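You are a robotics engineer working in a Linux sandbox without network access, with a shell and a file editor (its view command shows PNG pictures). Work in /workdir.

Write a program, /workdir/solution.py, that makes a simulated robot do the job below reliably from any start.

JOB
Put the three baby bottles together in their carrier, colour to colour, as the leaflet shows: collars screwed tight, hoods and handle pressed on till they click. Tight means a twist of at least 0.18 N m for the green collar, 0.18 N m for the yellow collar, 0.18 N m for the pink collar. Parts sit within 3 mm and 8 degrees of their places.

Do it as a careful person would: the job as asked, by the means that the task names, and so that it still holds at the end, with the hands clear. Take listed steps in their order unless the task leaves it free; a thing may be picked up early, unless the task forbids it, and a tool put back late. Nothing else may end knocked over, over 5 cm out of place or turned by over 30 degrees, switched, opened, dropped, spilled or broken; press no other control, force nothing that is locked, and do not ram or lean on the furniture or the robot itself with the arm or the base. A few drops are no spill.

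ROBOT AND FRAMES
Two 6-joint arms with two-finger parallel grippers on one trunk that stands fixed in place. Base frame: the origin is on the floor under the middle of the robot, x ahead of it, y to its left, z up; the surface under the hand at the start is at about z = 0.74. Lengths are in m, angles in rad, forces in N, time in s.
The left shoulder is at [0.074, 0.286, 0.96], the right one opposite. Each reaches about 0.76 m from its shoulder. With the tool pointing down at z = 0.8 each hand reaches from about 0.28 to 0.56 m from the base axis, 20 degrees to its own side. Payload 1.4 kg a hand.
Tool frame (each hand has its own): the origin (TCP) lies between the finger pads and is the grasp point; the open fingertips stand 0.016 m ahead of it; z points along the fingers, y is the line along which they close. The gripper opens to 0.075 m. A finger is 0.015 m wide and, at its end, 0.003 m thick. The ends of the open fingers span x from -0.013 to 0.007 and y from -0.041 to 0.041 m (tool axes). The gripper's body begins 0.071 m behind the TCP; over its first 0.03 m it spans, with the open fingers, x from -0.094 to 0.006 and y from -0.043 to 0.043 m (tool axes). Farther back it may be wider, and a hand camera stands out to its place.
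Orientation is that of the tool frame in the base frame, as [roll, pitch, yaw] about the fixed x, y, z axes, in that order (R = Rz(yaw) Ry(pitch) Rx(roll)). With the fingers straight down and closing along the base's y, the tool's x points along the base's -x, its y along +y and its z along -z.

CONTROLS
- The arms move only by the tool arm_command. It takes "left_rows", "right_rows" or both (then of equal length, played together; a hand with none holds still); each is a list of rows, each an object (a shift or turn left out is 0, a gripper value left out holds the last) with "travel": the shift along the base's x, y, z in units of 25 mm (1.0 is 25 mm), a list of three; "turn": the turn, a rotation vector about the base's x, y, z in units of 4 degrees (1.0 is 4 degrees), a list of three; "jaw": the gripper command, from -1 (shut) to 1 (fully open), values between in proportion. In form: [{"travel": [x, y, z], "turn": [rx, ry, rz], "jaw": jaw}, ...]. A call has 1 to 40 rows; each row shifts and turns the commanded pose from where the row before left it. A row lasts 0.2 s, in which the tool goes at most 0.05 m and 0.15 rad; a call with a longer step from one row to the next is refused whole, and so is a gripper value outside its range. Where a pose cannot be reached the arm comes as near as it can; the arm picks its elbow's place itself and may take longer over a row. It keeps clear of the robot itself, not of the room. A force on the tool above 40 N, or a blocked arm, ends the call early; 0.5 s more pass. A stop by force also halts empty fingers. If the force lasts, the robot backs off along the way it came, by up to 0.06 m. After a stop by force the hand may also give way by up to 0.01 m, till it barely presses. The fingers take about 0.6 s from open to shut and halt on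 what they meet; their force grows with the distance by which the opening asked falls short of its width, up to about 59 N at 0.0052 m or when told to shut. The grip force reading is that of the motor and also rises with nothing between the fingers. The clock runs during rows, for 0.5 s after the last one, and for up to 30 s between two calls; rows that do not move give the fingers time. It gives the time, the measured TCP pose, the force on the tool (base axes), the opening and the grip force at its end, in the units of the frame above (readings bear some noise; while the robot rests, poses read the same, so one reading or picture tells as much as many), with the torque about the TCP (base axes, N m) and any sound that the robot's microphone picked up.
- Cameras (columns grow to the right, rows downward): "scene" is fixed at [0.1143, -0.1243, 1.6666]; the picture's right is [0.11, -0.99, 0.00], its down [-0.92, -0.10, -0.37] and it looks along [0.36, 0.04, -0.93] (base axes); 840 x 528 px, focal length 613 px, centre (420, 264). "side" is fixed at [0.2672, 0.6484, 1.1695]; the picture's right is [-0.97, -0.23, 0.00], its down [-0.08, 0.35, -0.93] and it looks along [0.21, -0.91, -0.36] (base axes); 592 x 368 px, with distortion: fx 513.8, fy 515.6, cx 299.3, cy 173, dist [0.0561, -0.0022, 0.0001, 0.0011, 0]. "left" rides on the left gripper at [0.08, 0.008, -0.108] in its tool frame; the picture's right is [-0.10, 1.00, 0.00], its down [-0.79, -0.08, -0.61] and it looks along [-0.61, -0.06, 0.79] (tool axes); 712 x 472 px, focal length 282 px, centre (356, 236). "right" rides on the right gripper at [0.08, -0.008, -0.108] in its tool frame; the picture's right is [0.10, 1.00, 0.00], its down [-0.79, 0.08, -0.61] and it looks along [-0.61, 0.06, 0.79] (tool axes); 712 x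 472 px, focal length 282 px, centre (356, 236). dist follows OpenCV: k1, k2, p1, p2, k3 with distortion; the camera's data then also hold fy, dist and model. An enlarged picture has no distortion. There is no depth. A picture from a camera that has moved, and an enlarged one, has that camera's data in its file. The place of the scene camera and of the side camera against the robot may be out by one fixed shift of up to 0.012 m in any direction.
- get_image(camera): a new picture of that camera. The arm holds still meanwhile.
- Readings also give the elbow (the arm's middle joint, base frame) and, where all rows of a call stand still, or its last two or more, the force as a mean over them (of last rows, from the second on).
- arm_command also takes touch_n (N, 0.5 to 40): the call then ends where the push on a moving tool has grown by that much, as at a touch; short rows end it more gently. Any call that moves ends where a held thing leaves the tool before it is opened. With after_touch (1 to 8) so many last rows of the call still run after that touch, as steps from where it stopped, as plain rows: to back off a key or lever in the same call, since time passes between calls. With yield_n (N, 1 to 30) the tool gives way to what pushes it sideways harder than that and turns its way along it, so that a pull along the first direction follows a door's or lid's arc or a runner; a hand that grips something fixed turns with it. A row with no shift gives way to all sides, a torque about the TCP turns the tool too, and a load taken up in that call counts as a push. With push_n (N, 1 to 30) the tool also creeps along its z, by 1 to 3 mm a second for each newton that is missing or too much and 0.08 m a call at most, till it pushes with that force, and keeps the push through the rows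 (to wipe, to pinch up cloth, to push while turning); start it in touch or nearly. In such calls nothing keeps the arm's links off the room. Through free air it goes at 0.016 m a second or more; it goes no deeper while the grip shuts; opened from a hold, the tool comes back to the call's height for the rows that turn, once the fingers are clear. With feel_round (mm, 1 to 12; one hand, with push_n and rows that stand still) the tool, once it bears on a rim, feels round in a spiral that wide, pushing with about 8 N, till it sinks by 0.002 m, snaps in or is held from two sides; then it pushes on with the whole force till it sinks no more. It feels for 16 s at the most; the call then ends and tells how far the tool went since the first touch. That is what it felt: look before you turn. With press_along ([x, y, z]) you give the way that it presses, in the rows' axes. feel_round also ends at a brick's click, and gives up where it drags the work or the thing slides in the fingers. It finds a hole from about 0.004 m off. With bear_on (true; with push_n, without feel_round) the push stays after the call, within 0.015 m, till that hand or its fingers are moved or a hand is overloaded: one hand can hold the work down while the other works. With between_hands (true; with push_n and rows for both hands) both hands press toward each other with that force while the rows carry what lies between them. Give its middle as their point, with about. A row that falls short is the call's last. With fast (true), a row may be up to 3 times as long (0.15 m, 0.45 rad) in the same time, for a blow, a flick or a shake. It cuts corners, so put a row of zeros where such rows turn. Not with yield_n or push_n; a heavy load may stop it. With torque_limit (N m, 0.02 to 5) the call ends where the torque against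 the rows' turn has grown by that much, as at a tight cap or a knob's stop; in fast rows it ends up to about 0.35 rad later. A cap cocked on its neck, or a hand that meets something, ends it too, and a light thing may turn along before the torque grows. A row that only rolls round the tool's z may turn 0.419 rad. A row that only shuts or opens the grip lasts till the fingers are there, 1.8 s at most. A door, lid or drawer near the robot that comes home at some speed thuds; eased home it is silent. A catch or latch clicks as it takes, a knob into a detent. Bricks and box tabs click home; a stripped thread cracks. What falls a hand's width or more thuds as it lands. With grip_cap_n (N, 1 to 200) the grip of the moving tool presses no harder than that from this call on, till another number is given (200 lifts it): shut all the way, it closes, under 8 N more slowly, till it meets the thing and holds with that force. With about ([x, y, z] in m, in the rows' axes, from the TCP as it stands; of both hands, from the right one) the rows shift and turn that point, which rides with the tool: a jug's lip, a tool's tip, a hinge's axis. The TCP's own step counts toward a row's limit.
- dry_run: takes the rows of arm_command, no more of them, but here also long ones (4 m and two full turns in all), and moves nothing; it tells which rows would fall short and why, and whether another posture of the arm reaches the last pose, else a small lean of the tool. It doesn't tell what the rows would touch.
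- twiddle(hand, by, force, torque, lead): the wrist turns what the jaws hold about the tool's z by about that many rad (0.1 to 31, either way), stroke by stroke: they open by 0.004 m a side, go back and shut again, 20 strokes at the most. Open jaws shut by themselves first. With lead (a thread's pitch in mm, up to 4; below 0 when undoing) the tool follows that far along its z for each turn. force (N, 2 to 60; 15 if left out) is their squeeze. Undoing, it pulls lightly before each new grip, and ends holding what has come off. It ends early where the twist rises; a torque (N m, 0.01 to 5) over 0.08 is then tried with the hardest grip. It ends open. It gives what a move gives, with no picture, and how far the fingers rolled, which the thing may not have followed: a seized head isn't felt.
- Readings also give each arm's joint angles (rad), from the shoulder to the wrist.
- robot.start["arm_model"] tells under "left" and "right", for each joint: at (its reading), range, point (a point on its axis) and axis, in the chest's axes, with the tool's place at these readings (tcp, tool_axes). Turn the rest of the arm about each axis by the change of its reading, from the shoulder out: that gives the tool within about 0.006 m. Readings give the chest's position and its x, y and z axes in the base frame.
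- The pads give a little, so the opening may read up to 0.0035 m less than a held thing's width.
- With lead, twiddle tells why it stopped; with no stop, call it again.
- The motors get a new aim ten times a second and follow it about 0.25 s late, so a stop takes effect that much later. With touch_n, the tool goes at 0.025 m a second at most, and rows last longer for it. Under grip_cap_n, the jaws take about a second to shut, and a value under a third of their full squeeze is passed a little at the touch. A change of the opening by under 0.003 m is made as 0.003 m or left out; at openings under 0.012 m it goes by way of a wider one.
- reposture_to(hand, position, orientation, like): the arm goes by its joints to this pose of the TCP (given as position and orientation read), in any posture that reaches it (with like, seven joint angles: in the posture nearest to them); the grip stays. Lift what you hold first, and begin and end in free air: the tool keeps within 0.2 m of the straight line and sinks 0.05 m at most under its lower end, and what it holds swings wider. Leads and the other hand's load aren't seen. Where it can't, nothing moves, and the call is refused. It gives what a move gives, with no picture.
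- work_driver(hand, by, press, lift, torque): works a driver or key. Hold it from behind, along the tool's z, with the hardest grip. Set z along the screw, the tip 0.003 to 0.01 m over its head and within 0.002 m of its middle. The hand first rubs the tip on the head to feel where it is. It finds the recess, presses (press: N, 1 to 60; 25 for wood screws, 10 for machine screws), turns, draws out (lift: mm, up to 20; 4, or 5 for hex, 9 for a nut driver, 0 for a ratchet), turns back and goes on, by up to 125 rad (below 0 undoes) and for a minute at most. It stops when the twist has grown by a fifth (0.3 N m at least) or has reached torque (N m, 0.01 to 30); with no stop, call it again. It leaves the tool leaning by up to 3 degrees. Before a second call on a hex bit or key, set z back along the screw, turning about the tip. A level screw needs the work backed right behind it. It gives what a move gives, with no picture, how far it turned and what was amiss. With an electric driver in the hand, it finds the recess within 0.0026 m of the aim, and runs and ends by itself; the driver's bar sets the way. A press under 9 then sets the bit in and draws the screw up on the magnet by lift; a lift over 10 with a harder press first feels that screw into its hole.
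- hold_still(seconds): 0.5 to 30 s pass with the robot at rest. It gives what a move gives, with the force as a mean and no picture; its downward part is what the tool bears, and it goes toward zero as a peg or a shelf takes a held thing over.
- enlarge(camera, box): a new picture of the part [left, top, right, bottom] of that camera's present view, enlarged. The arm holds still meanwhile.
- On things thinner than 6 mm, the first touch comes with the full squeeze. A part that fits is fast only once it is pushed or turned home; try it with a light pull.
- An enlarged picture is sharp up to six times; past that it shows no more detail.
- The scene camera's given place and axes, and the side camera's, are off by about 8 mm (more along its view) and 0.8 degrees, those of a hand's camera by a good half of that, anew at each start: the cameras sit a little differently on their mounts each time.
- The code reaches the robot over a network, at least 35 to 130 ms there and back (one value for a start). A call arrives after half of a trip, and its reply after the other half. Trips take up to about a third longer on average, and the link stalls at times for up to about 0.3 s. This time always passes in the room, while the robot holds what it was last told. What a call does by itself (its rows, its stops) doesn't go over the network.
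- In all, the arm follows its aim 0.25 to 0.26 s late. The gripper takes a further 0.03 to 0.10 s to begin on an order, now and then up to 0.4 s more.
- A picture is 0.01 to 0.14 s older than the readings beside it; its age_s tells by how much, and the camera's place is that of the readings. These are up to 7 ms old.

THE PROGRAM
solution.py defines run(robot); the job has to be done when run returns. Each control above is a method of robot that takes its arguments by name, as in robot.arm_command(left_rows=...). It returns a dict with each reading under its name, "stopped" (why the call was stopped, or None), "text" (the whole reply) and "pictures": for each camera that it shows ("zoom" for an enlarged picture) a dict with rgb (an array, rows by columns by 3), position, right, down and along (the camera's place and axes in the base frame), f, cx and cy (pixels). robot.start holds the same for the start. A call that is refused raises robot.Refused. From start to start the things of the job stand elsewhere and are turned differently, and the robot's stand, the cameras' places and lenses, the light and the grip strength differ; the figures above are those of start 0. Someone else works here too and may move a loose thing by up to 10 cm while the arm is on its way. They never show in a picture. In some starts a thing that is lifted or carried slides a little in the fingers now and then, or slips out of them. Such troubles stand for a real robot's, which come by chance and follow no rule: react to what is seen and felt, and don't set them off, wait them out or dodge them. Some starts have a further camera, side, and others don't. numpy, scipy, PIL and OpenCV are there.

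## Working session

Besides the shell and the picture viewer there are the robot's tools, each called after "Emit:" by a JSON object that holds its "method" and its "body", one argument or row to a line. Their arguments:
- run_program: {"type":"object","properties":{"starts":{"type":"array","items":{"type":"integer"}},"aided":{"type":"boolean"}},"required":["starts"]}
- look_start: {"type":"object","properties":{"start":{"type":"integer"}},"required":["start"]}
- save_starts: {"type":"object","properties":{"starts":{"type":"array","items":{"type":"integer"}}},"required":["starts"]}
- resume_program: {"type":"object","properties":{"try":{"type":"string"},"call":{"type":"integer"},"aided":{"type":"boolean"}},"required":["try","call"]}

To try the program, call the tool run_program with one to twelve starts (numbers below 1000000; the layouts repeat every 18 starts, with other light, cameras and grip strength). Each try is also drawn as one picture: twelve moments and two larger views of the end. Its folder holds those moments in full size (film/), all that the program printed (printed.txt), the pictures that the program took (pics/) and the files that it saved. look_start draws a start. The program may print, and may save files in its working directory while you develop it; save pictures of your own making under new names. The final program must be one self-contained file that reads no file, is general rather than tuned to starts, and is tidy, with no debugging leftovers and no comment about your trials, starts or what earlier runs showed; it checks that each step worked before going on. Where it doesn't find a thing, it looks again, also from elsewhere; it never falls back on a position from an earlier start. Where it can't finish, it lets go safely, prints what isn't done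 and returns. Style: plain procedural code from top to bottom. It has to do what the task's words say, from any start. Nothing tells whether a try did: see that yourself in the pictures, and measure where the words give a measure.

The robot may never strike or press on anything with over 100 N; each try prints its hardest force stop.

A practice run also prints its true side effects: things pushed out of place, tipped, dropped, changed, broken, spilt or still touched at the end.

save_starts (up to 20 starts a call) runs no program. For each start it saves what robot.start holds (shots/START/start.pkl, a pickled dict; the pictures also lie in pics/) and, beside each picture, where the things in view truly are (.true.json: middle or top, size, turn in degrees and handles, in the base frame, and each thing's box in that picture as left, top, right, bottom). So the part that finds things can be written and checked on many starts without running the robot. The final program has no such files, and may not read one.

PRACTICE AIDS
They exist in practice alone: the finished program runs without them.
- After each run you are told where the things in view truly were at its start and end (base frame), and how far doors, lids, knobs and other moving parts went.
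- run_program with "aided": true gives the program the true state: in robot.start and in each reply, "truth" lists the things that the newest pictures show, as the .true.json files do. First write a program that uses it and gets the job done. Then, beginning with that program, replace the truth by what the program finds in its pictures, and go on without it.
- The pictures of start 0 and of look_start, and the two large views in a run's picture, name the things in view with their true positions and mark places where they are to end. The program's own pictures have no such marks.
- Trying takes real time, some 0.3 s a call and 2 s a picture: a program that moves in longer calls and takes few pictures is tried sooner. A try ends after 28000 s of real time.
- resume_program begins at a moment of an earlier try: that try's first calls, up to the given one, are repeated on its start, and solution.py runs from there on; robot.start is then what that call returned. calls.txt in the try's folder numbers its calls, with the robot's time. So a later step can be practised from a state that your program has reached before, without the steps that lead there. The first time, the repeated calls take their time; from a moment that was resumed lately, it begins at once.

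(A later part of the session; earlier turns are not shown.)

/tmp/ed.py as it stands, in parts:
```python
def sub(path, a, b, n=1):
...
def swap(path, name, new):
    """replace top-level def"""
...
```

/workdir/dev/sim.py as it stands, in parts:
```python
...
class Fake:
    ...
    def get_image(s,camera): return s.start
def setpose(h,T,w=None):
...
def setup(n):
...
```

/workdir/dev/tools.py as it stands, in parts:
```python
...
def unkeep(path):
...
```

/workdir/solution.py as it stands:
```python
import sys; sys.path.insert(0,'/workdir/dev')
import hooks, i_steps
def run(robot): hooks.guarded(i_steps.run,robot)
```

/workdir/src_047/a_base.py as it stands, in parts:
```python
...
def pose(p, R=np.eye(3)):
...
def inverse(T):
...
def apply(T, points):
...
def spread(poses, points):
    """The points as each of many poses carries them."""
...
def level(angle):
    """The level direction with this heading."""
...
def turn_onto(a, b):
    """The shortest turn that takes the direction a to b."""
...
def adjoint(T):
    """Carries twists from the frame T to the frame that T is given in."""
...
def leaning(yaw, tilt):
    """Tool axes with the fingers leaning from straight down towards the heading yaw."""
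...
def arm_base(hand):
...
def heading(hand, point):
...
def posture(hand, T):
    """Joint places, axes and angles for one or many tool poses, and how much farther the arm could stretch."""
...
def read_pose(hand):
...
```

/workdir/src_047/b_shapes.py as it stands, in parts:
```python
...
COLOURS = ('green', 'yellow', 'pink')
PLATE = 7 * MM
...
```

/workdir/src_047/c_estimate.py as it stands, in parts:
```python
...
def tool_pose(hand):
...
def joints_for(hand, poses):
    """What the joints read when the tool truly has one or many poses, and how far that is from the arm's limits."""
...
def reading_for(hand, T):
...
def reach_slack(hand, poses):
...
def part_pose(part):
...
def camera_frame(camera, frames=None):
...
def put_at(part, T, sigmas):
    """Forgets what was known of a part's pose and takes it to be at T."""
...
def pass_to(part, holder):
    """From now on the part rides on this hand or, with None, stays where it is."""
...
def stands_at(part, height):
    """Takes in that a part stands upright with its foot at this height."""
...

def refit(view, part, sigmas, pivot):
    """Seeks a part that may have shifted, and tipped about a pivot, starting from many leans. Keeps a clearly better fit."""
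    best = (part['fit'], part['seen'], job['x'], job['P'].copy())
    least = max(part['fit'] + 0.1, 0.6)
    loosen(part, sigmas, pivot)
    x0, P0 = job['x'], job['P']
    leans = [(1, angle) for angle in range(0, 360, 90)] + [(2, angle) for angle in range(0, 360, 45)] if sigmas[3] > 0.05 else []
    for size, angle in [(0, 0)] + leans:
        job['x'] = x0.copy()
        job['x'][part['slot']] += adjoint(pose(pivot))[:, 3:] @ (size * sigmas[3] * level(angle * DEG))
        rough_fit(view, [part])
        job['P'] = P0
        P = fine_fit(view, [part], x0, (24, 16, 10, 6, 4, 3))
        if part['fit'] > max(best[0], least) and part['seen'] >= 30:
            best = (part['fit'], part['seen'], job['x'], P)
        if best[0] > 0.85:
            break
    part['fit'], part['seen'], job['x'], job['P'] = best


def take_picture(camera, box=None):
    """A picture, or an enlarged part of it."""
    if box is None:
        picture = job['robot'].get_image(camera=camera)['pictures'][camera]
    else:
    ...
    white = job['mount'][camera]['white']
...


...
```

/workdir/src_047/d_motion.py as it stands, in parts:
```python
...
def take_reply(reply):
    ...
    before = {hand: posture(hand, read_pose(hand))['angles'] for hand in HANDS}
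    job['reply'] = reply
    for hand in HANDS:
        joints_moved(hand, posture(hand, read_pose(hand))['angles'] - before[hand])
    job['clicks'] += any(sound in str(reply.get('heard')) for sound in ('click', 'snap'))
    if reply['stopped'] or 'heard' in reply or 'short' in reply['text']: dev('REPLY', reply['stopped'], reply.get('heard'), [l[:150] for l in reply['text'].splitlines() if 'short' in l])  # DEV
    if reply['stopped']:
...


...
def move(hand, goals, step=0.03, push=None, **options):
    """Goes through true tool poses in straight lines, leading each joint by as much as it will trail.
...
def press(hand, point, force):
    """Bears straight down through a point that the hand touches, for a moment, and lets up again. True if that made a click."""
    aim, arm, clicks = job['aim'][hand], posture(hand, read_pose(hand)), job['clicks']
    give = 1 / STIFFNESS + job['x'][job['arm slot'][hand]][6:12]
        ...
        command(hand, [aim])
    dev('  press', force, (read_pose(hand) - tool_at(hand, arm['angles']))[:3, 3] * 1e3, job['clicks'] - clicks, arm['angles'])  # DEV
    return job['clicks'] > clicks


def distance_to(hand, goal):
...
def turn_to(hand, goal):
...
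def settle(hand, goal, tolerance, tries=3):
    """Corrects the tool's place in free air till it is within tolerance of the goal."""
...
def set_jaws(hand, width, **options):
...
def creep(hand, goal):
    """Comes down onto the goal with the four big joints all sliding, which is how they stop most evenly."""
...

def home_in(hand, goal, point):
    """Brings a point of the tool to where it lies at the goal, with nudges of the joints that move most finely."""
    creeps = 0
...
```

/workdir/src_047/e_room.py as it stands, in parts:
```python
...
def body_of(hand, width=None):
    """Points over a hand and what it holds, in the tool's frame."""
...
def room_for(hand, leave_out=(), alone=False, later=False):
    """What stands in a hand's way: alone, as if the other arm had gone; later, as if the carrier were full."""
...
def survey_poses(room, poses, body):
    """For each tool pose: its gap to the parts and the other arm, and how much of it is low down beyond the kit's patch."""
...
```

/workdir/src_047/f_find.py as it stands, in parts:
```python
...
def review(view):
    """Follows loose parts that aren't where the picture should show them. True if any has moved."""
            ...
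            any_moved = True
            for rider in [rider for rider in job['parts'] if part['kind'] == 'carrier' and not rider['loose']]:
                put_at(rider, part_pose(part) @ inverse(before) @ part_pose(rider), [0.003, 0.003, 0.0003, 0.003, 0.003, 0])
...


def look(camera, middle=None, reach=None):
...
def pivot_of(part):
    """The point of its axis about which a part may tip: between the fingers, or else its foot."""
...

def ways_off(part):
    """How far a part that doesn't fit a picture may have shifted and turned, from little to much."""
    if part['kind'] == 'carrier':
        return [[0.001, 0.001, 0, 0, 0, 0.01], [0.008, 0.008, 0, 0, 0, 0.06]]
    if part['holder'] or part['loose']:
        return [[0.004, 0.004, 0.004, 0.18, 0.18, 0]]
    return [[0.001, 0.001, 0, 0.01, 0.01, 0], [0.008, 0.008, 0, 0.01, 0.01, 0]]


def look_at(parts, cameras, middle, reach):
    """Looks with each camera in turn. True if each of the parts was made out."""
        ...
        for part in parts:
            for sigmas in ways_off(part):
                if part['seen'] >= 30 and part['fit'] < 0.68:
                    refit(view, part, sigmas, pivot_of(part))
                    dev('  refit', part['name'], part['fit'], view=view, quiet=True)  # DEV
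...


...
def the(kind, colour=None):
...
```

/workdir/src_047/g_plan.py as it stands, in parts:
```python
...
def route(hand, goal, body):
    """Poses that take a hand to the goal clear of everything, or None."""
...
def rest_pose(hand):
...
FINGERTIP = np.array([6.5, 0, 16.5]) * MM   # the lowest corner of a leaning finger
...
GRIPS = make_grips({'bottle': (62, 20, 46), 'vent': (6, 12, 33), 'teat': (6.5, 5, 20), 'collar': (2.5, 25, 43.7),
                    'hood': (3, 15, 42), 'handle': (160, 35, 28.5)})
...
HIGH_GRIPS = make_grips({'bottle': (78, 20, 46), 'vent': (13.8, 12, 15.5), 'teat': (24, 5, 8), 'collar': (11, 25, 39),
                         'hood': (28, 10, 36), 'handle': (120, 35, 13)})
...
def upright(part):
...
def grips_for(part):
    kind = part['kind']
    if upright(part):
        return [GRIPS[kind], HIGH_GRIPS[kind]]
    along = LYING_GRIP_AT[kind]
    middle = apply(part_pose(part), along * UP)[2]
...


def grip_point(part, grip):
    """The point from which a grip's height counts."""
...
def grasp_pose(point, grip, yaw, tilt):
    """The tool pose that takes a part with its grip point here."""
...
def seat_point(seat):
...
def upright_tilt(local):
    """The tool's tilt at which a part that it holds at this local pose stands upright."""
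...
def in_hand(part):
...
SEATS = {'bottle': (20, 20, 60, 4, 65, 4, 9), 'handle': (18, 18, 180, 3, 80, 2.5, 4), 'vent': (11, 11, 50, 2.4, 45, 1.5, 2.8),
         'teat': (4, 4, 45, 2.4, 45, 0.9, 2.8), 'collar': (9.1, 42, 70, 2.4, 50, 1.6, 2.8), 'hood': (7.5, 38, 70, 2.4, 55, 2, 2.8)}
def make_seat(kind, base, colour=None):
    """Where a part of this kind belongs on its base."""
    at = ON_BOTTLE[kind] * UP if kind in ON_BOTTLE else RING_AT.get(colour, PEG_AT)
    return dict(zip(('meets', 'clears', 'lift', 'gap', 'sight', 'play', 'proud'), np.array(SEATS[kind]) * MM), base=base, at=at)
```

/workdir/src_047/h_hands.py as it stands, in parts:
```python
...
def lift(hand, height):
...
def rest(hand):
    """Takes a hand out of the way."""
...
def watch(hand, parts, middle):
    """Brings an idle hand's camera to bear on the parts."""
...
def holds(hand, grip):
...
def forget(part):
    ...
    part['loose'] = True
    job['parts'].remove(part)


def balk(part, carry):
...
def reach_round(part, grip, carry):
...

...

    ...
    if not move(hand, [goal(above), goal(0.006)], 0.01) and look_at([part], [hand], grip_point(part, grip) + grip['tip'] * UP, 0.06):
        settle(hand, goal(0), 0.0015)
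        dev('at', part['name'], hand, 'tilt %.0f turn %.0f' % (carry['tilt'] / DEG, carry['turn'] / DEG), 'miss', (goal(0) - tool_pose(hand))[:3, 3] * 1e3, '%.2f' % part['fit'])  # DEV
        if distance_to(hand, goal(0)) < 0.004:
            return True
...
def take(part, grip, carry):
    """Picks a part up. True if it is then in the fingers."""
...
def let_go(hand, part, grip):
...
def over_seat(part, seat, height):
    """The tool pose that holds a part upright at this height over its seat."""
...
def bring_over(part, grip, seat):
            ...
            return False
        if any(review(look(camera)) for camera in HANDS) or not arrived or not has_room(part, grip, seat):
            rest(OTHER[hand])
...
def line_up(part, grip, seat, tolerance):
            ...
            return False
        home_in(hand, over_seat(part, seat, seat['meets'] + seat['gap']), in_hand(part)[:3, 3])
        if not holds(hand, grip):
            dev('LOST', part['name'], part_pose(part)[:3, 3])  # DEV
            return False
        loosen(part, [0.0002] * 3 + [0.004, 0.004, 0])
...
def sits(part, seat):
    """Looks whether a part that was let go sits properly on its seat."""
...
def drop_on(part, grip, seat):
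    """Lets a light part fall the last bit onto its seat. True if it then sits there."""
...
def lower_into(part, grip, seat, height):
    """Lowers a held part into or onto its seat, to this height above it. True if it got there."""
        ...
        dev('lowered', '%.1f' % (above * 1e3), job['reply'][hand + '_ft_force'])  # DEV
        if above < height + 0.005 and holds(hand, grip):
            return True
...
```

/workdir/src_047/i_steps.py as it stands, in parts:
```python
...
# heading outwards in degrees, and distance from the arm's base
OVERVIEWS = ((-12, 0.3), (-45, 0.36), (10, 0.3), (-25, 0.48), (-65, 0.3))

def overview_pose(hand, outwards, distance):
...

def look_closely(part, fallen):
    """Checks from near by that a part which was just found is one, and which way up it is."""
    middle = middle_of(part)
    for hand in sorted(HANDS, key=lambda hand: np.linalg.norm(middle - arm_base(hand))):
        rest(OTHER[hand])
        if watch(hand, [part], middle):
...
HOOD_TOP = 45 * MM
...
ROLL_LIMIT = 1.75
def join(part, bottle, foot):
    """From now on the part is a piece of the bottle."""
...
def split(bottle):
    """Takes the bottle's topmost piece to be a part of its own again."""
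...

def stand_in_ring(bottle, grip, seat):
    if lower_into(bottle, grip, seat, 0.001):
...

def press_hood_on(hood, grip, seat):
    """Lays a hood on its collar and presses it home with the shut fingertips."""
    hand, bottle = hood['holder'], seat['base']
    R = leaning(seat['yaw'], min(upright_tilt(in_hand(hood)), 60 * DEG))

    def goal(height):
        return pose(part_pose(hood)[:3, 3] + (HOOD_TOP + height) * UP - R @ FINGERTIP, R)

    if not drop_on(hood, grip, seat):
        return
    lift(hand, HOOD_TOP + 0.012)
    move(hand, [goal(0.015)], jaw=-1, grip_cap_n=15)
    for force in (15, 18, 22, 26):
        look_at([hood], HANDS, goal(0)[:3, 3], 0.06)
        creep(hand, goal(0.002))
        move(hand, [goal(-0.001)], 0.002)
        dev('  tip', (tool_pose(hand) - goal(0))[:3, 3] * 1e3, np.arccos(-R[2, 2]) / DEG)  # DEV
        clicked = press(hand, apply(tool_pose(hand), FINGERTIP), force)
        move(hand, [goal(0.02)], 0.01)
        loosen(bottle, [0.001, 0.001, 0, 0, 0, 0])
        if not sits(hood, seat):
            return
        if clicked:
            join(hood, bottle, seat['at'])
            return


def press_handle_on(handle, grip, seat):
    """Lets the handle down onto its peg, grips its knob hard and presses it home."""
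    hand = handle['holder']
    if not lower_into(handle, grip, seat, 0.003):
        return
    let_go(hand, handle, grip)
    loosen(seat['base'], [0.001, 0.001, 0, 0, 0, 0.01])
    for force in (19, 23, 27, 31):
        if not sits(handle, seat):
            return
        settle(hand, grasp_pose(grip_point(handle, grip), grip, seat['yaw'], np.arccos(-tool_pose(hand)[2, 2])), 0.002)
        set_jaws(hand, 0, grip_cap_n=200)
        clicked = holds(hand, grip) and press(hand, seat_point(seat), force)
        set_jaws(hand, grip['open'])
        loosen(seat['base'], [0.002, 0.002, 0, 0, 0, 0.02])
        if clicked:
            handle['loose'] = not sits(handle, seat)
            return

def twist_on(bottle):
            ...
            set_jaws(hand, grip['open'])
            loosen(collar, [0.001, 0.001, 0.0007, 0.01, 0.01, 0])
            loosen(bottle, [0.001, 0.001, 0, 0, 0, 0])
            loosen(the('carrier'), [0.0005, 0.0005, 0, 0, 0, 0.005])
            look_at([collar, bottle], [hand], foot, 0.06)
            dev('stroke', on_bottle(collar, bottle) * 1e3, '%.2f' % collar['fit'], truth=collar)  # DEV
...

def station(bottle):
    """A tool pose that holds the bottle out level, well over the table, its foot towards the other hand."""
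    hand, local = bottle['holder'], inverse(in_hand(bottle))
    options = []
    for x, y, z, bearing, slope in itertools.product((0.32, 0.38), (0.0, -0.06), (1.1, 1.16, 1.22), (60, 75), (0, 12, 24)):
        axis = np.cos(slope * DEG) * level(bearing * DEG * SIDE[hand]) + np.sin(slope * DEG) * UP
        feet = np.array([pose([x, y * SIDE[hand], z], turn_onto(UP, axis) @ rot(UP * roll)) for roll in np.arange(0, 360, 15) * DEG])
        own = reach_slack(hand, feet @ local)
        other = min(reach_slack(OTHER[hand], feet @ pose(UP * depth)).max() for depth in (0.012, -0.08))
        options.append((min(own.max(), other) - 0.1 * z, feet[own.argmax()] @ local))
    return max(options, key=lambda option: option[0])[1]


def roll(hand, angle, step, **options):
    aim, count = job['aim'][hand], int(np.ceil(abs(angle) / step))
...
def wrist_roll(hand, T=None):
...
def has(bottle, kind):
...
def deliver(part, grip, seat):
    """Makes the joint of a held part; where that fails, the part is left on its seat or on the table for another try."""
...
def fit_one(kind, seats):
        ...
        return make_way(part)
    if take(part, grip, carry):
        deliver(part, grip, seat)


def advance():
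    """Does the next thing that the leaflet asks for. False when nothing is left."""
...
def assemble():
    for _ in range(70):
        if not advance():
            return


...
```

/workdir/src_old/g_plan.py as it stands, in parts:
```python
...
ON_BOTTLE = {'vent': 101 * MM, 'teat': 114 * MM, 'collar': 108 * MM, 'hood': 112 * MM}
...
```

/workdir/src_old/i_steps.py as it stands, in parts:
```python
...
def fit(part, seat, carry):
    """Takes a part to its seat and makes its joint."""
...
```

```bash
cd /workdir; grep -E " c58[6-9] " runs/047_start50/log.txt | cut -c1-150; cat > dev/t_station.py <<'E'
from sim import *
import glob
n=[l for l in open('/workdir/runs/047_start50/log.txt') if ' c589 ' in l and '[v' in l][0].split('[v')[1].split()[0]
v=unkeep(f'/workdir/runs/047_start50/k_{int(n):03d}.pkl')
b=[p for p in job['parts'] if p['holder']][0]; hand=b['holder']; turner=OTHER[hand]
spin = min((pose(np.zeros(3), rot(UP * angle)) for angle in np.arange(0, 360, 5) * DEG), key=lambda spin: abs(wrist_roll(turner, part_pose(b) @ spin)))
def goal(back, turn=-ROLL_LIMIT):
    T = part_pose(b) @ pose((0.012 - back) * UP) @ spin
    return T @ pose(np.zeros(3), rot(UP * (turn - wrist_roll(turner, T))))
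room=room_for(turner); body=body_of(turner,.075)
for back in (.09,.04,0):
    for turn in (-1.75,-.9,0,.9,1.75):
        G=goal(back,turn); print(back,turn,G[:3,3],joints_for(turner,G[None]),survey_poses(room,G[None],body)[0], spread(G[None],body)[0,:,0].min())
E
cd dev; python3 t_station.py
```

```text
1084s c587 t838  [v195 left co0.95/85 bo0.85/461 bo0.71/380 bo0.92/101 ho0.97/35 ca0.86/270]
1084s c587 t838 held [ 46.3   1.  113.7] [ 0.213 -0.772] 0.0433 0.85
1084s c587 t838 travel left [0.348 0.116 1.128] (20, np.float64(0.6019785025226442)) 18
1099s c589 t844  [v196 left ho0.97/35 ho1.00/79 bo0.88/455 bo0.87/55 bo0.91/112 ho0.95/66 ha0.95/22 ca0.73/260]
1099s c589 t844 NO ROUTE right [ 0.301 -0.073  1.083] (20, np.float64(0.6019785025226442)) None
1099s c589 t844 NOT TIGHT TRUE [0.333, 0.048] z1.067 y-176.0 t77
0.09 -1.75 [ 0.3  -0.07  1.08] (array([[ 0.42, -0.04,  2.97, -1.68,  0.87, -1.76]]), array([-0.03])) [0.03] 0.14449389335385282
0.09 -0.9 [ 0.3  -0.07  1.08] (array([[ 0.4 , -0.33,  2.93, -1.36,  0.89, -0.89]]), array([0.01])) [0.03] 0.1456802044965097
0.09 0 [ 0.3  -0.07  1.08] (array([[ 0.29, -0.32,  2.81, -1.3 ,  0.99,  0.07]]), array([0.03])) [0.04] 0.1692141753254933
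0.09 0.9 [ 0.3  -0.07  1.08] (array([[ 0.21, -0.12,  2.71, -1.46,  1.07,  1.04]]), array([0.01])) [0.04] 0.19790684675051667
0.09 1.75 [ 0.3  -0.07  1.08] (array([[ 0.2 ,  0.1 ,  2.68, -1.66,  1.08,  1.9 ]]), array([-0.02])) [0.04] 0.16208896515916535
0.04 -1.75 [ 0.31 -0.03  1.09] (array([[ 0.6 , -0.04,  2.82, -1.48,  0.71, -1.73]]), array([0.])) [-0.] 0.15626032527883113
0.04 -0.9 [ 0.31 -0.03  1.09] (array([[ 0.57, -0.25,  2.77, -1.23,  0.73, -0.87]]), array([0.04])) [-0.] 0.15665809688519824
0.04 0 [ 0.31 -0.03  1.09] (array([[ 0.46, -0.24,  2.66, -1.16,  0.84,  0.07]]), array([0.05])) [-0.] 0.18868050619995408
0.04 0.9 [ 0.31 -0.03  1.09] (array([[ 0.37, -0.07,  2.58, -1.29,  0.92,  1.02]]), array([0.03])) [-0.] 0.2028436694227857
0.04 1.75 [ 0.31 -0.03  1.09] (array([[ 0.36,  0.12,  2.57, -1.47,  0.93,  1.88]]), array([0.01])) [-0.] 0.17497191766136516
0 -1.75 [0.32 0.01 1.1 ] (array([[ 0.7 ,  0.01,  2.69, -1.38,  0.61, -1.73]]), array([0.02])) [-0.01] 0.16622276618170936
0 -0.9 [0.32 0.01 1.1 ] (array([[ 0.67, -0.16,  2.64, -1.17,  0.64, -0.87]]), array([0.05])) [-0.01] 0.16625602776812629
0 0 [0.32 0.01 1.1 ] (array([[ 0.57, -0.15,  2.54, -1.1 ,  0.74,  0.07]]), array([0.06])) [-0.01] 0.20208361885757897
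0 0.9 [0.32 0.01 1.1 ] (array([[ 0.48, -0.  ,  2.46, -1.2 ,  0.82,  1.01]]), array([0.05])) [-0.01] 0.20957118788934836
0 1.75 [0.32 0.01 1.1 ] (array([[ 0.46,  0.16,  2.46, -1.36,  0.84,  1.87]]), array([0.02])) [-0.01] 0.18545062225046183
```

```bash
cd /workdir; python3 - <<'E'
import sys; sys.path.insert(0,'/tmp')
from ed import *
swap('i_steps.py','station','''
def station(bottle):
    """A tool pose that holds the bottle out level, well over the table, where the other hand can turn it by its foot."""
    hand, local = bottle['holder'], inverse(in_hand(bottle))
    options = []
    for x, y, z, bearing, slope in itertools.product((0.32, 0.38), (0.0, -0.06), (1.1, 1.16, 1.22), (60, 75), (0, 12, 24)):
        axis = np.cos(slope * DEG) * level(bearing * DEG * SIDE[hand]) + np.sin(slope * DEG) * UP
        feet = np.array([pose([x, y * SIDE[hand], z], turn_onto(UP, axis) @ rot(UP * roll)) for roll in np.arange(0, 360, 15) * DEG])
        own = reach_slack(hand, feet @ local)
        angles, other = joints_for(OTHER[hand], np.concatenate([feet @ pose(UP * depth) for depth in (0.012, -0.08)]))
        options.append((min(own.max(), other[abs(angles[:, 5]) < ROLL_LIMIT + 0.1].min()) - 0.1 * z, feet[own.argmax()] @ local))
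        job['st'] = max(job.get('st', (-9,)), (options[-1][0], x, y, z, bearing, slope, own.max(), options[-1][0] + 0.1 * z))  # DEV
    return max(options, key=lambda option: option[0])[1]
''')
E
cat > dev/t_station.py <<'E'
from sim import *
setup(5)
b=the('bottle','green'); g=dict(GRIPS['collar'],tip=.108)
for hand in HANDS:
  for tilt in (15,24,33,42,51,60,69):
    pt=np.array([.45,0,.747]); T=grasp_pose(pt,g,heading(hand,pt),tilt*DEG); setpose(hand,T,.044); setpose(OTHER[hand],rest_pose(OTHER[hand]))
    b['holder']=None; put_at(b,pose(pt),np.zeros(6)); pass_to(b,hand); job.pop('st',0)
    S_=station(b); print(hand,tilt,np.round(job['st'],3),end=' ')
    setpose(hand,reading_for(hand,S_)); turner=OTHER[hand]
    spin = min((pose(np.zeros(3), rot(UP * angle)) for angle in np.arange(0, 360, 5) * DEG), key=lambda spin: abs(wrist_roll(turner, part_pose(b) @ spin)))
    def goal(back, turn=-ROLL_LIMIT):
        T = part_pose(b) @ pose((0.012 - back) * UP) @ spin
        return T @ pose(np.zeros(3), rot(UP * (turn - wrist_roll(turner, T))))
    r=route(turner,goal(.09),body_of(turner,.075)); print(None if r is None else len(r), np.round([reach_slack(turner,goal(bk,t)[None])[0] for bk in(.09,0) for t in(-1.75,0,1.75)],3)*1e3)
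E
cd dev; python3 t_station.py
```

```text
left 15 [-0.09  0.38 -0.06  1.1  75.    0.    0.03  0.03] 30 [40. 32. 26. 42. 77. 42.]
left 24 [-0.08  0.38  0.    1.1  75.    0.    0.04  0.03] 29 [37. 75. 42. 42. 99. 42.]
left 33 [-0.08  0.38  0.    1.1  75.    0.    0.06  0.03] 29 [37. 75. 42. 42. 99. 42.]
left 42 [-0.08  0.38  0.    1.16 60.   12.    0.04  0.04] 29 [ 34.  72.  35.  37. 113.  37.]
left 51 [-0.08  0.38  0.    1.16 60.   12.    0.07  0.04] 29 [ 34.  72.  35.  37. 113.  37.]
left 60 [-0.08  0.38  0.    1.16 60.   12.    0.09  0.04] 29 [ 34.  72.  35.  37. 113.  37.]
left 69 [-0.08  0.38  0.    1.16 60.   12.    0.12  0.04] 29 [ 34.  72.  35.  37. 113.  37.]
right 15 [-0.09  0.38 -0.06  1.1  75.    0.    0.03  0.03] 19 [26. 32. 40. 42. 77. 42.]
right 24 [-0.08  0.38  0.    1.1  75.    0.    0.04  0.03] 18 [42. 75. 37. 42. 99. 42.]
right 33 [-0.08  0.38  0.    1.1  75.    0.    0.06  0.03] 18 [42. 75. 37. 42. 99. 42.]
right 42 [-0.08  0.38  0.    1.16 60.   12.    0.04  0.04] 19 [ 35.  72.  34.  37. 113.  37.]
right 51 [-0.08  0.38  0.    1.16 60.   12.    0.07  0.04] 19 [ 35.  72.  34.  37. 113.  37.]
right 60 [-0.08  0.38  0.    1.16 60.   12.    0.09  0.04] 19 [ 35.  72.  34.  37. 113.  37.]
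right 69 [-0.08  0.38  0.    1.16 60.   12.    0.12  0.04] 19 [ 35.  72.  34.  37. 113.  37.]
```

```bash
cd /workdir; python3 - <<'E'
import sys; sys.path.insert(0,'/tmp')
from ed import *
# riders follow the carrier
swap('c_estimate.py','loosen','''
def riders(part):
    """The parts that go along when this one moves."""
    return [other for other in job['parts'] if part['kind'] == 'carrier' and not other['loose']]


def loosen(part, sigmas, pivot=np.zeros(3)):
    """Allows for the part having shifted along its own axes, and turned about them round a pivot."""
    change = np.zeros((len(job['x']), 6))
    change[part['slot']] = adjoint(pose(pivot)) * sigmas
    for rider in riders(part):
        change[rider['slot']] = adjoint(inverse(part_pose(rider)) @ part_pose(part)) @ change[part['slot']]
    job['P'] += change @ change.T
''')
sub('c_estimate.py','''def refit(view, part, sigmas, pivot):
    """Seeks a part that may have shifted, and tipped about a pivot, starting from many leans. Keeps a clearly better fit."""
''','''def refit(view, part, mover, sigmas, pivot):
    """Seeks a part that may have shifted with the mover, and tipped about a pivot, starting from many leans. Keeps a clearly better fit."""
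''')
sub('c_estimate.py','''    loosen(part, sigmas, pivot)
    x0, P0''','''    loosen(mover, sigmas, pivot)
    x0, P0''')
swap('c_estimate.py','take_picture','''
def listen(reply):
    job['clicks'] += any(sound in str(reply.get('heard')) for sound in ('click', 'snap'))
    return reply


def take_picture(camera, box=None):
    """A picture, or an enlarged part of it."""
    if box is None:
        picture = listen(job['robot'].get_image(camera=camera))['pictures'][camera]
    else:
        picture = listen(job['robot'].enlarge(camera=camera, box=np.ravel(box).tolist()))['pictures']['zoom']
    white = job['mount'][camera]['white']
    return {'camera': camera, 'T': camera_frame(camera)[0], 'f': picture['f'], 'centre': np.array([picture['cx'], picture['cy']]) - 0.5,
            'rgb': np.minimum(picture['rgb'] / (255 * white), 1 / white.max()).astype(np.float32)}
''')
sub('d_motion.py','''    job['reply'] = reply
''','''    job['reply'] = listen(reply)
''')
sub('d_motion.py','''    job['clicks'] += any(sound in str(reply.get('heard')) for sound in ('click', 'snap'))
''','')
sub('d_motion.py',''', for a moment, and lets up again. True if that made a click."""
    aim, arm, clicks = job['aim'][hand], posture(hand, read_pose(hand)), job['clicks']''',''', for a moment, and lets up again."""
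    aim, arm = job['aim'][hand], posture(hand, read_pose(hand))''')
sub('d_motion.py',''' job['clicks'] - clicks, arm['angles'])  # DEV
    return job['clicks'] > clicks
''',''' job['clicks'], arm['angles'])  # DEV
''')
swap('f_find.py','ways_off','''
def ways_off(part):
    """What may have moved if a part doesn't fit a picture, and by how much, from little to much."""
    if part['kind'] != 'carrier' and (part['holder'] or part['loose']):
        return [(part, [0.004, 0.004, 0.004, 0.18, 0.18, 0])]
    slides = [(the('carrier'), [slide, slide, 0, 0, 0, 7 * slide]) for slide in (0.001, 0.007, 0.02)]
    return slides if part['kind'] == 'carrier' else [(part, [0.0015, 0.0015, 0, 0.01, 0.01, 0])] + slides[1:]
''')
sub('f_find.py','''            for sigmas in ways_off(part):''','''            for mover, sigmas in ways_off(part):''')
sub('f_find.py','''refit(view, part, sigmas, pivot_of(part))''','''refit(view, part, mover, sigmas, pivot_of(part))''')
sub('f_find.py','''def look_at(parts, cameras, middle, reach):''','''def look_at(parts, cameras, middle=None, reach=None):''')
sub('f_find.py','''[rider for rider in job['parts'] if part['kind'] == 'carrier' and not rider['loose']]''','riders(part)')
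sub('g_plan.py','''np.array(SEATS[kind]) * MM), base=base, at=at)''','''np.array(SEATS[kind]) * MM),
                base=base, at=at, clicks=job['clicks'])


def clicked(seat):
    return job['clicks'] > seat['clicks']''')
sub('g_plan.py','''    if upright(part):
        return [GRIPS[kind], HIGH_GRIPS[kind]]
''','''    if upright(part):
        return [GRIPS[kind], HIGH_GRIPS[kind]]
''')
sub('h_hands.py','''        settle(hand, goal(0), 0.0015)
''','''        come_onto(hand, goal(0))
''')
sub('h_hands.py','''        if distance_to(hand, goal(0)) < 0.004:''','''        if distance_to(hand, goal(0)) < 0.0035:''')
sub('d_motion.py','''def home_in(''','''def come_onto(hand, goal):
    """Goes the last bit down to the goal."""
    settle(hand, goal, 0.001, 1)
    for _ in range(4):
        if distance_to(hand, goal) > 0.0018 or turn_to(hand, goal) > 0.045:
            creep(hand, goal)


def home_in(''')
sub('h_hands.py','''        if any(review(look(camera)) for camera in HANDS) or not arrived''','''        look_at([seat['base']], HANDS)
        if any(review(look(camera)) for camera in HANDS) or not arrived''')
sub('h_hands.py','''        home_in(hand, over_seat(part, seat, seat['meets'] + seat['gap']), in_hand(part)[:3, 3])
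''','''        home_in(hand, over_seat(part, seat, seat['meets'] + seat['gap']), in_hand(part)[:3, 3])
        if clicked(seat):
            return True
''')
sub('h_hands.py','''        if above < height + 0.005 and holds(hand, grip):''','''        if clicked(seat) or above < height + 0.005 and holds(hand, grip):''')
sub('i_steps.py','''    job['parts'].remove(part)
    job['kit'].remove(part)
''','''    job['parts'], job['kit'] = ([other for other in job[name] if other is not part] for name in ('parts', 'kit'))
''')
swap('i_steps.py','stand_in_ring','''
def check_in_ring(bottle, seat):
    """Looks whether a bottle stands properly in its ring. If not, it counts as loose."""
    bottle['loose'] = True
    loosen(seat['base'], [0.001, 0.001, 0, 0, 0, 0.01])
    if sits(bottle, seat):
        stands_at(bottle, TABLE + PLATE)
        bottle['loose'] = False


def stand_in_ring(bottle, grip, seat):
    if lower_into(bottle, grip, seat, 0.001):
        let_go(bottle['holder'], bottle, grip)
        check_in_ring(bottle, seat)


def still_stands(bottle):
    """Goes to look at a bottle that was put in its ring. False if it has to be put there anew."""
    seat = make_seat('bottle', the('carrier'), bottle['colour'])
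    for hand in HANDS:
        rest(hand)
    review(look('scene', seat_point(seat), 0.2))
    for hand in nearest_hands(seat_point(seat)):
        if watch(hand, [bottle, seat['base']], seat_point(seat) + 0.03 * UP):
            look_at([seat['base']], [hand])
            check_in_ring(bottle, seat)
            break
    return not bottle['loose']
''')
sub('i_steps.py','''    for hand in sorted(HANDS, key=lambda hand: np.linalg.norm(middle - arm_base(hand))):
''','''    for hand in nearest_hands(middle):
''')
sub('i_steps.py','''def look_closely(''','''def nearest_hands(point):
    return sorted(HANDS, key=lambda hand: np.linalg.norm(point - arm_base(hand)))


def look_closely(''')
swap('i_steps.py','press_hood_on','''
def press_hood_on(hood, grip, seat):
    """Lays a hood on its collar and presses it with the shut fingertips till it clicks."""
    hand, bottle = hood['holder'], seat['base']
    R = leaning(seat['yaw'], min(upright_tilt(in_hand(hood)), 60 * DEG))

    def goal(height):
        return pose(part_pose(hood)[:3, 3] + (HOOD_TOP + height) * UP - R @ FINGERTIP, R)

    if drop_on(hood, grip, seat):
        lift(hand, HOOD_TOP + 0.012)
        move(hand, [goal(0.015)], jaw=-1, grip_cap_n=15)
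        for force in (15, 18, 22, 26):
            look_at([hood], HANDS, goal(0)[:3, 3], 0.06)
            creep(hand, goal(0.002))
            move(hand, [goal(-0.001)], 0.002)
            dev('  tip', (tool_pose(hand) - goal(0))[:3, 3] * 1e3, np.arccos(-R[2, 2]) / DEG)  # DEV
            press(hand, apply(tool_pose(hand), FINGERTIP), force)
            move(hand, [goal(0.02)], 0.01)
            loosen(bottle, [0.001, 0.001, 0, 0, 0, 0])
            if not sits(hood, seat) or clicked(seat):
                break
    if clicked(seat):
        join(hood, bottle, seat['at'])
''')
swap('i_steps.py','press_handle_on','''
def press_handle_on(handle, grip, seat):
    """Lets the handle down onto its peg, grips its knob hard and presses it till it clicks."""
    hand = handle['holder']
    if not lower_into(handle, grip, seat, 0.003):
        return
    let_go(hand, handle, grip)
    for force in (19, 23, 27, 31):
        loosen(seat['base'], [0.002, 0.002, 0, 0, 0, 0.02])
        if clicked(seat) or not sits(handle, seat):
            break
        settle(hand, grasp_pose(grip_point(handle, grip), grip, seat['yaw'], np.arccos(-tool_pose(hand)[2, 2])), 0.002)
        set_jaws(hand, 0, grip_cap_n=200)
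        if holds(hand, grip):
            press(hand, seat_point(seat), force)
        set_jaws(hand, grip['open'])
    handle['loose'] = not clicked(seat)
''')
sub('i_steps.py','''            loosen(collar, [0.001, 0.001, 0.0007, 0.01, 0.01, 0])
            loosen(bottle, [0.001, 0.001, 0, 0, 0, 0])
            loosen(the('carrier'), [0.0005, 0.0005, 0, 0, 0, 0.005])
''','''            loosen(collar, [0.002, 0.002, 0.0007, 0.01, 0.01, 0])
            loosen(bottle, [0.001, 0.001, 0, 0, 0, 0])
            loosen(the('carrier'), [0.0015, 0.0015, 0, 0, 0, 0.01])
''')
sub('i_steps.py','''    if take(part, grip, carry):
        deliver(part, grip, seat)
''','''    if take(part, grip, carry):
        deliver(part, grip, seat)
        if kind in ON_BOTTLE and not has(seat['base'], kind):
            still_stands(seat['base'])
''')
sub('i_steps.py','''        if not advance():
            return
''','''        if not advance() and all(still_stands(the('bottle', colour)) for colour in COLOURS):
            return
''')
sub('i_steps.py',"OVERVIEWS = ((-12, 0.3), (-45, 0.36), (10, 0.3), (-25, 0.48), (-65, 0.3))","OVERVIEWS = ((-12, 0.3), (-45, 0.36), (10, 0.3), (-25, 0.43), (-65, 0.3))")
E
cat > dev/t_ov.py <<'E'
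from sim import *
setup(5)
for h in HANDS:
  for o in OVERVIEWS+((-25,.4),(-25,.48),(-10,.42)):
    G=overview_pose(h,*o); print(h,o,G[:3,3],reach_slack(h,G[None]),survey_poses(room_for(h),G[None],body_of(h))[0],route(h,G,body_of(h)) is not None)
E
cd dev; python3 t_ov.py
```

```text
left (-12, 0.3) [0.35 0.24 1.  ] [0.05] [0.05] True
left (-45, 0.36) [0.31 0.05 1.  ] [0.04] [0.05] True
left (10, 0.3) [0.36 0.35 1.  ] [0.05] [0.05] True
left (-25, 0.43) [0.45 0.12 1.  ] [0.01] [0.05] True
left (-65, 0.3) [0.19 0.03 1.  ] [0.05] [0.] True
left (-25, 0.4) [0.42 0.13 1.  ] [0.03] [0.05] True
left (-25, 0.48) [0.5 0.1 1. ] [-0.03] [0.05] False
left (-10, 0.42) [0.47 0.23 1.  ] [0.02] [0.05] True
right (-12, 0.3) [ 0.35 -0.24  1.  ] [0.05] [0.05] True
right (-45, 0.36) [ 0.31 -0.05  1.  ] [0.04] [0.05] True
right (10, 0.3) [ 0.36 -0.35  1.  ] [0.05] [0.05] True
right (-25, 0.43) [ 0.45 -0.12  1.  ] [0.01] [0.05] True
right (-65, 0.3) [ 0.19 -0.03  1.  ] [0.05] [0.] True
right (-25, 0.4) [ 0.42 -0.13  1.  ] [0.03] [0.05] True
right (-25, 0.48) [ 0.5 -0.1  1. ] [-0.03] [0.05] False
right (-10, 0.42) [ 0.47 -0.23  1.  ] [0.02] [0.05] True
```

```bash
cd /workdir; sed -i 's/(-25, 0.43), (-65, 0.3))/(-25, 0.41), (-58, 0.33))/' src/i_steps.py; cat > dev/bundle.py <<'E'
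import glob,re,sys
out=[]
for f in sorted(glob.glob('/workdir/src/[a-z]_*.py')):
    L=[l for l in open(f).read().rstrip('\n').split('\n') if not re.match(r'from [a-z]_\w+ import \*',l) and not l.rstrip().endswith('# DEV')]
    out.append('\n'.join(L).strip('\n'))
s='\n\n\n'.join(out)+'\n'
assert 'dev(' not in s and 'DEV' not in s
open(sys.argv[1] if sys.argv[1:] else '/workdir/final.py','w').write(s)
print(s.count('\n'),'lines, longest',max(map(len,s.split('\n'))))
E
python3 dev/bundle.py; python3 -m pyflakes final.py 2>&1 | head; python3 -c "import final"; cd dev; python3 t_ov.py | head -5; timeout 500 python3 sim.py 0 3 9
```

```text
2337 lines, longest 149
python3.13: No module named pyflakes
left (-12, 0.3) [0.35 0.24 1.  ] [0.05] [0.05] True
left (-45, 0.36) [0.31 0.05 1.  ] [0.04] [0.05] True
left (10, 0.3) [0.36 0.35 1.  ] [0.05] [0.05] True
left (-25, 0.41) [0.43 0.13 1.  ] [0.02] [0.05] True
left (-58, 0.33) [0.23 0.02 1.  ] [0.04] [0.05] True
L0 SHIFT(white handle [ 0.58 -0.24] r33 tip160 c2.5 ->[ 0.3  -0.06] lean0) 11s
L3 ve:l42/4.6 co:r45/4.7 tw80 SHIFT(green hood [ 0.74 -0.08] r57 tip28 c13.3 ->[0.46 0.  ] lean0) ha:r63/5.8 6s
L9 SHIFT(amber teat [0.57 0.12] r45 tip7 c10.8 ->[0.4  0.02] lean0) SHIFT(blue vent [0.69 0.01] l51 tip14 c17.0 ->[ 0.38 -0.04] lean0) 12s
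```

```bash
cd /workdir; cp solution.py stub.py; cp final.py solution.py
```

```text
(no output)
```

Emit:
{"method": "run_program", "body": {
  "starts": [60,64]
}}

```text
start 60: the program ran to its end; ended at 1199 s after 742 calls; force stops 0; side effects: none; picture: runs/048_start60/film.png
truly, at the start (base frame, m): bottle carrier middle [0.611, -0.124, 0.753], turned -91.0 degrees; green baby bottle middle [0.471, 0.063, 0.796], turned 66.0 degrees; vent insert middle [0.445, -0.293, 0.749], turned -98.0 degrees; bottle teat middle [0.344, -0.066, 0.758], turned 52.0 degrees; yellow baby bottle middle [0.392, 0.076, 0.796], turned 9.0 degrees; vent insert middle [0.339, -0.249, 0.749], turned 130.0 degrees; bottle teat middle [0.554, 0.041, 0.758], turned -103.0 degrees; pink baby bottle middle [0.648, 0.106, 0.796], turned 137.0 degrees; vent insert middle [0.312, -0.358, 0.749], turned 114.0 degrees; bottle teat middle [0.338, -0.148, 0.758], turned -72.0 degrees; green collar middle [0.419, -0.114, 0.749], turned 6.0 degrees; green hood middle [0.688, -0.319, 0.763], turned 38.0 degrees; yellow collar middle [0.416, -0.041, 0.749], turned 91.0 degrees; yellow hood middle [0.589, -0.343, 0.763], turned 27.0 degrees; pink collar middle [0.501, -0.09, 0.749], turned -149.0 degrees; pink hood middle [0.426, -0.203, 0.763], turned -147.0 degrees
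truly, at the end (base frame, m): bottle carrier middle [0.611, -0.124, 0.753], turned -91.0 degrees; green baby bottle middle [0.591, -0.048, 0.803], turned 19.0 degrees; vent insert middle [0.591, -0.2, 0.857], turned -47.0 degrees; bottle teat middle [0.344, -0.066, 0.758], turned 52.0 degrees; yellow baby bottle middle [0.591, -0.124, 0.803], turned -43.0 degrees; vent insert middle [0.484, -0.007, 0.749], turned -140.0 degrees; bottle teat middle [0.591, -0.2, 0.879], turned -139.0 degrees; pink baby bottle middle [0.591, -0.2, 0.803], turned 133.0 degrees; vent insert middle [0.591, -0.124, 0.857], turned 79.0 degrees; bottle teat middle [0.485, -0.007, 0.771], turned 15.0 degrees; green collar middle [0.419, -0.114, 0.749], turned 6.0 degrees; green hood middle [0.688, -0.319, 0.763], turned 38.0 degrees; yellow collar middle [0.416, -0.041, 0.749], turned 91.0 degrees; yellow hood middle [0.589, -0.343, 0.763], turned 27.0 degrees; pink collar middle [0.501, -0.09, 0.749], turned -149.0 degrees; pink hood middle [0.426, -0.203, 0.763], turned -147.0 degrees
Stopped: not found: blue vent
Stopped: not found: blue vent
Stopped: not found: blue vent
Not done: green vent, green teat, yellow teat, green collar, yellow collar, pink collar, green hood, yellow hood, pink hood, white handle, tightening the green collar, tightening the yellow collar, tightening the pink collar

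start 64: the program ran to its end; ended at 923 s after 635 calls; force stops 0; side effects: none; picture: runs/048_start64/film.png
truly, at the start (base frame, m): bottle carrier middle [0.584, -0.011, 0.753], turned -88.0 degrees; green baby bottle middle [0.527, 0.159, 0.796], turned 83.0 degrees; vent insert middle [0.453, -0.111, 0.749], turned -17.0 degrees; bottle teat middle [0.51, 0.232, 0.758], turned -42.0 degrees; yellow baby bottle middle [0.345, 0.16, 0.796], turned -157.0 degrees; vent insert middle [0.524, -0.169, 0.749], turned -134.0 degrees; bottle teat middle [0.434, 0.187, 0.758], turned -14.0 degrees; pink baby bottle middle [0.7, -0.019, 0.796], turned 6.0 degrees; vent insert middle [0.322, -0.061, 0.749], turned 89.0 degrees; bottle teat middle [0.632, 0.152, 0.758], turned -156.0 degrees; green collar middle [0.448, -0.025, 0.749], turned 6.0 degrees; green hood middle [0.616, -0.175, 0.763], turned 90.0 degrees; yellow collar middle [0.373, 0.037, 0.749], turned -91.0 degrees; yellow hood middle [0.703, -0.129, 0.763], turned -8.0 degrees; pink collar middle [0.466, 0.054, 0.749], turned 67.0 degrees; pink hood middle [0.384, -0.16, 0.763], turned -43.0 degrees
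truly, at the end (base frame, m): bottle carrier middle [0.581, -0.01, 0.753], turned -87.0 degrees; green baby bottle middle [0.557, 0.065, 0.803], turned -157.0 degrees; vent insert middle [0.558, 0.065, 0.857], turned 117.0 degrees; bottle teat middle [0.558, 0.065, 0.879], turned -64.0 degrees; yellow baby bottle middle [0.561, -0.012, 0.803], turned 145.0 degrees; vent insert middle [0.565, -0.087, 0.857], turned -105.0 degrees; bottle teat middle [0.665, -0.096, 0.75], turned 9.0 degrees; pink baby bottle middle [0.565, -0.087, 0.803], turned -14.0 degrees; vent insert middle [0.561, -0.012, 0.857], turned 173.0 degrees; bottle teat middle [0.561, -0.012, 0.879], turned 175.0 degrees; green collar middle [0.557, 0.065, 0.858], turned 113.0 degrees; green hood middle [0.616, -0.175, 0.763], turned 90.0 degrees; yellow collar middle [0.373, 0.037, 0.749], turned -91.0 degrees; yellow hood middle [0.703, -0.129, 0.763], turned -8.0 degrees; pink collar middle [0.463, 0.004, 0.749], turned 72.0 degrees; pink hood middle [0.384, -0.16, 0.763], turned -43.0 degrees
Stopped: the amber teat is out of reach
Stopped: the amber teat is out of reach
Stopped: the amber teat is out of reach
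Not done: pink teat, yellow collar, pink collar, green hood, yellow hood, pink hood, white handle, tightening the yellow collar, tightening the pink collar
```

View /workdir/runs/048_start60/film.png

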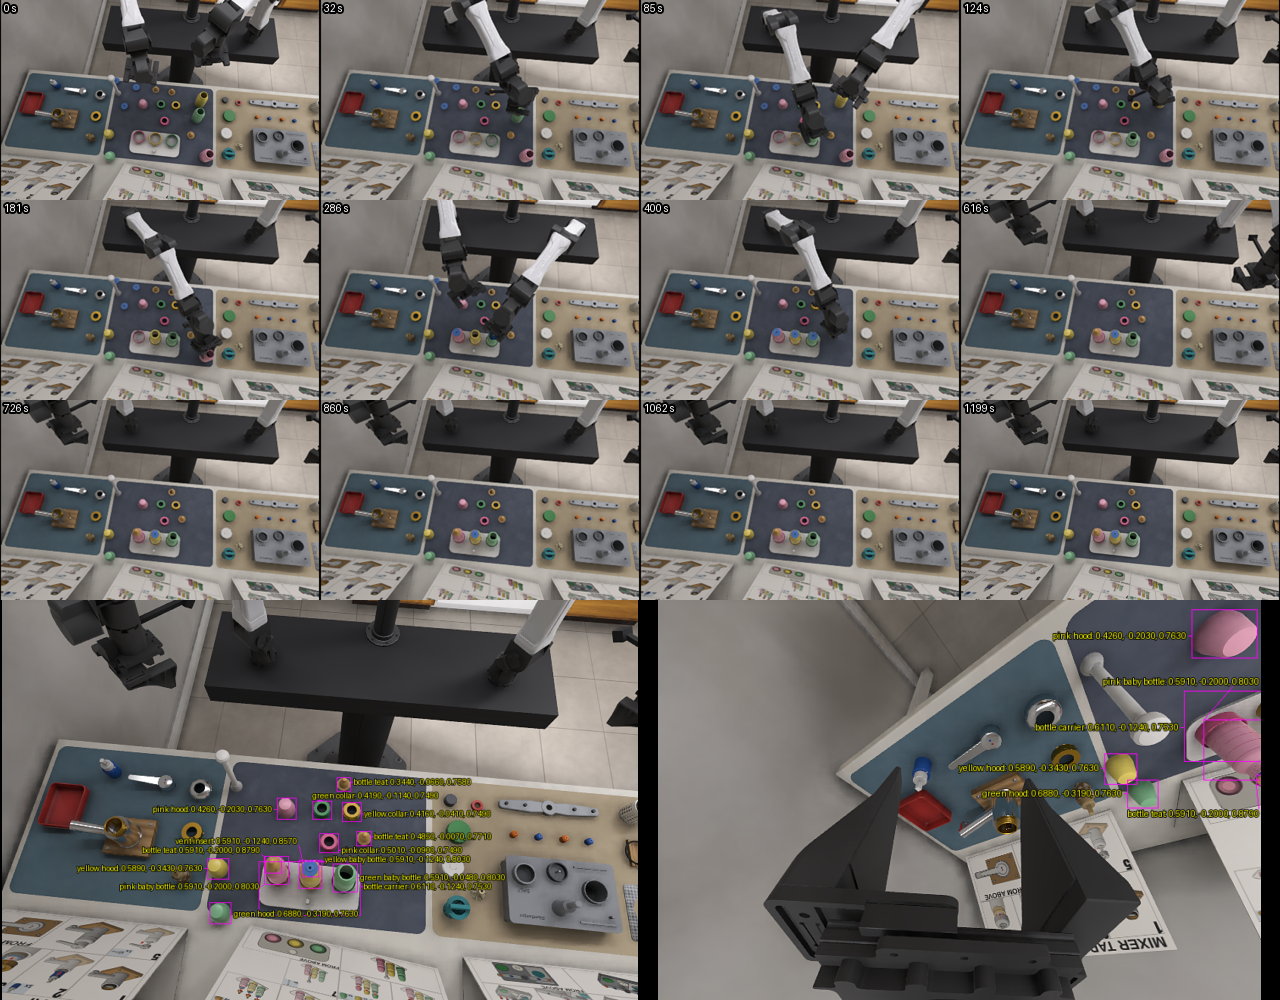

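```bash
cd /workdir; cp stub.py solution.py; ls runs/048_start60/pics | head -5; ls runs/048_start60/pics | wc -l; head -c 1500 runs/048_start60/calls.txt; echo; grep -n "grip_cap" runs/048_start60/calls.txt | cut -c1-150 | head -30
```

```text
000_left.json
000_left.png
000_right.json
000_right.png
000_scene.json
810
1 0.1 s get_image
2 0.3 s get_image
3 0.5 s get_image
4 3.4 s arm_command
5 5.8 s arm_command
6 6.0 s enlarge
7 6.1 s enlarge
8 6.3 s enlarge
9 6.5 s enlarge
10 10.2 s arm_command
11 10.3 s enlarge
12 10.5 s get_image
13 12.9 s arm_command
14 13.1 s enlarge
15 13.3 s get_image
16 17.3 s arm_command
17 19.7 s arm_command
18 19.9 s enlarge
19 20.1 s get_image
20 22.4 s arm_command
21 22.6 s enlarge
22 22.8 s get_image
23 26.6 s arm_command
24 32.3 s arm_command
25 32.4 s get_image
26 34.9 s arm_command
27 35.0 s enlarge
28 36.1 s arm_command
29 39.1 s arm_command
30 42.0 s arm_command
31 44.1 s arm_command
32 45.5 s arm_command
33 45.7 s enlarge
34 49.0 s arm_command
35 52.4 s arm_command
36 52.5 s enlarge
37 53.0 s enlarge
38 54.1 s arm_command
39 55.0 s arm_command
40 57.3 s arm_command
41 60.6 s arm_command
42 61.5 s arm_command
43 62.3 s arm_command
44 63.2 s arm_command
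45 64.0 s arm_command
46 65.0 s arm_command
47 65.8 s arm_command
48 66.7 s arm_command
49 66.8 s enlarge
50 67.3 s enlarge
51 68.4 s arm_command
52 69.2 s arm_command
53 70.1 s arm_command
54 73.2 s arm_command
55 76.4 s arm_command
56 79.3 s arm_command
57 82.2 s arm_command
58 83.1 s arm_command
59 84.0 s arm_command
60 84.2 s enlarge
61 84.6 s enlarge
62 88.1 s arm_command
63 91.4 s arm_command
64 94.3 s arm_command
65 95.1 s arm_command
66 98.4 s arm_command
67 98.6 s enlarge
68 99.0 s enlarge
69 102.5 s arm_command
70 103.3 s arm_command
71 104.2 s arm_command
72 105.1 s arm_command
73 105.9 s arm_com
```

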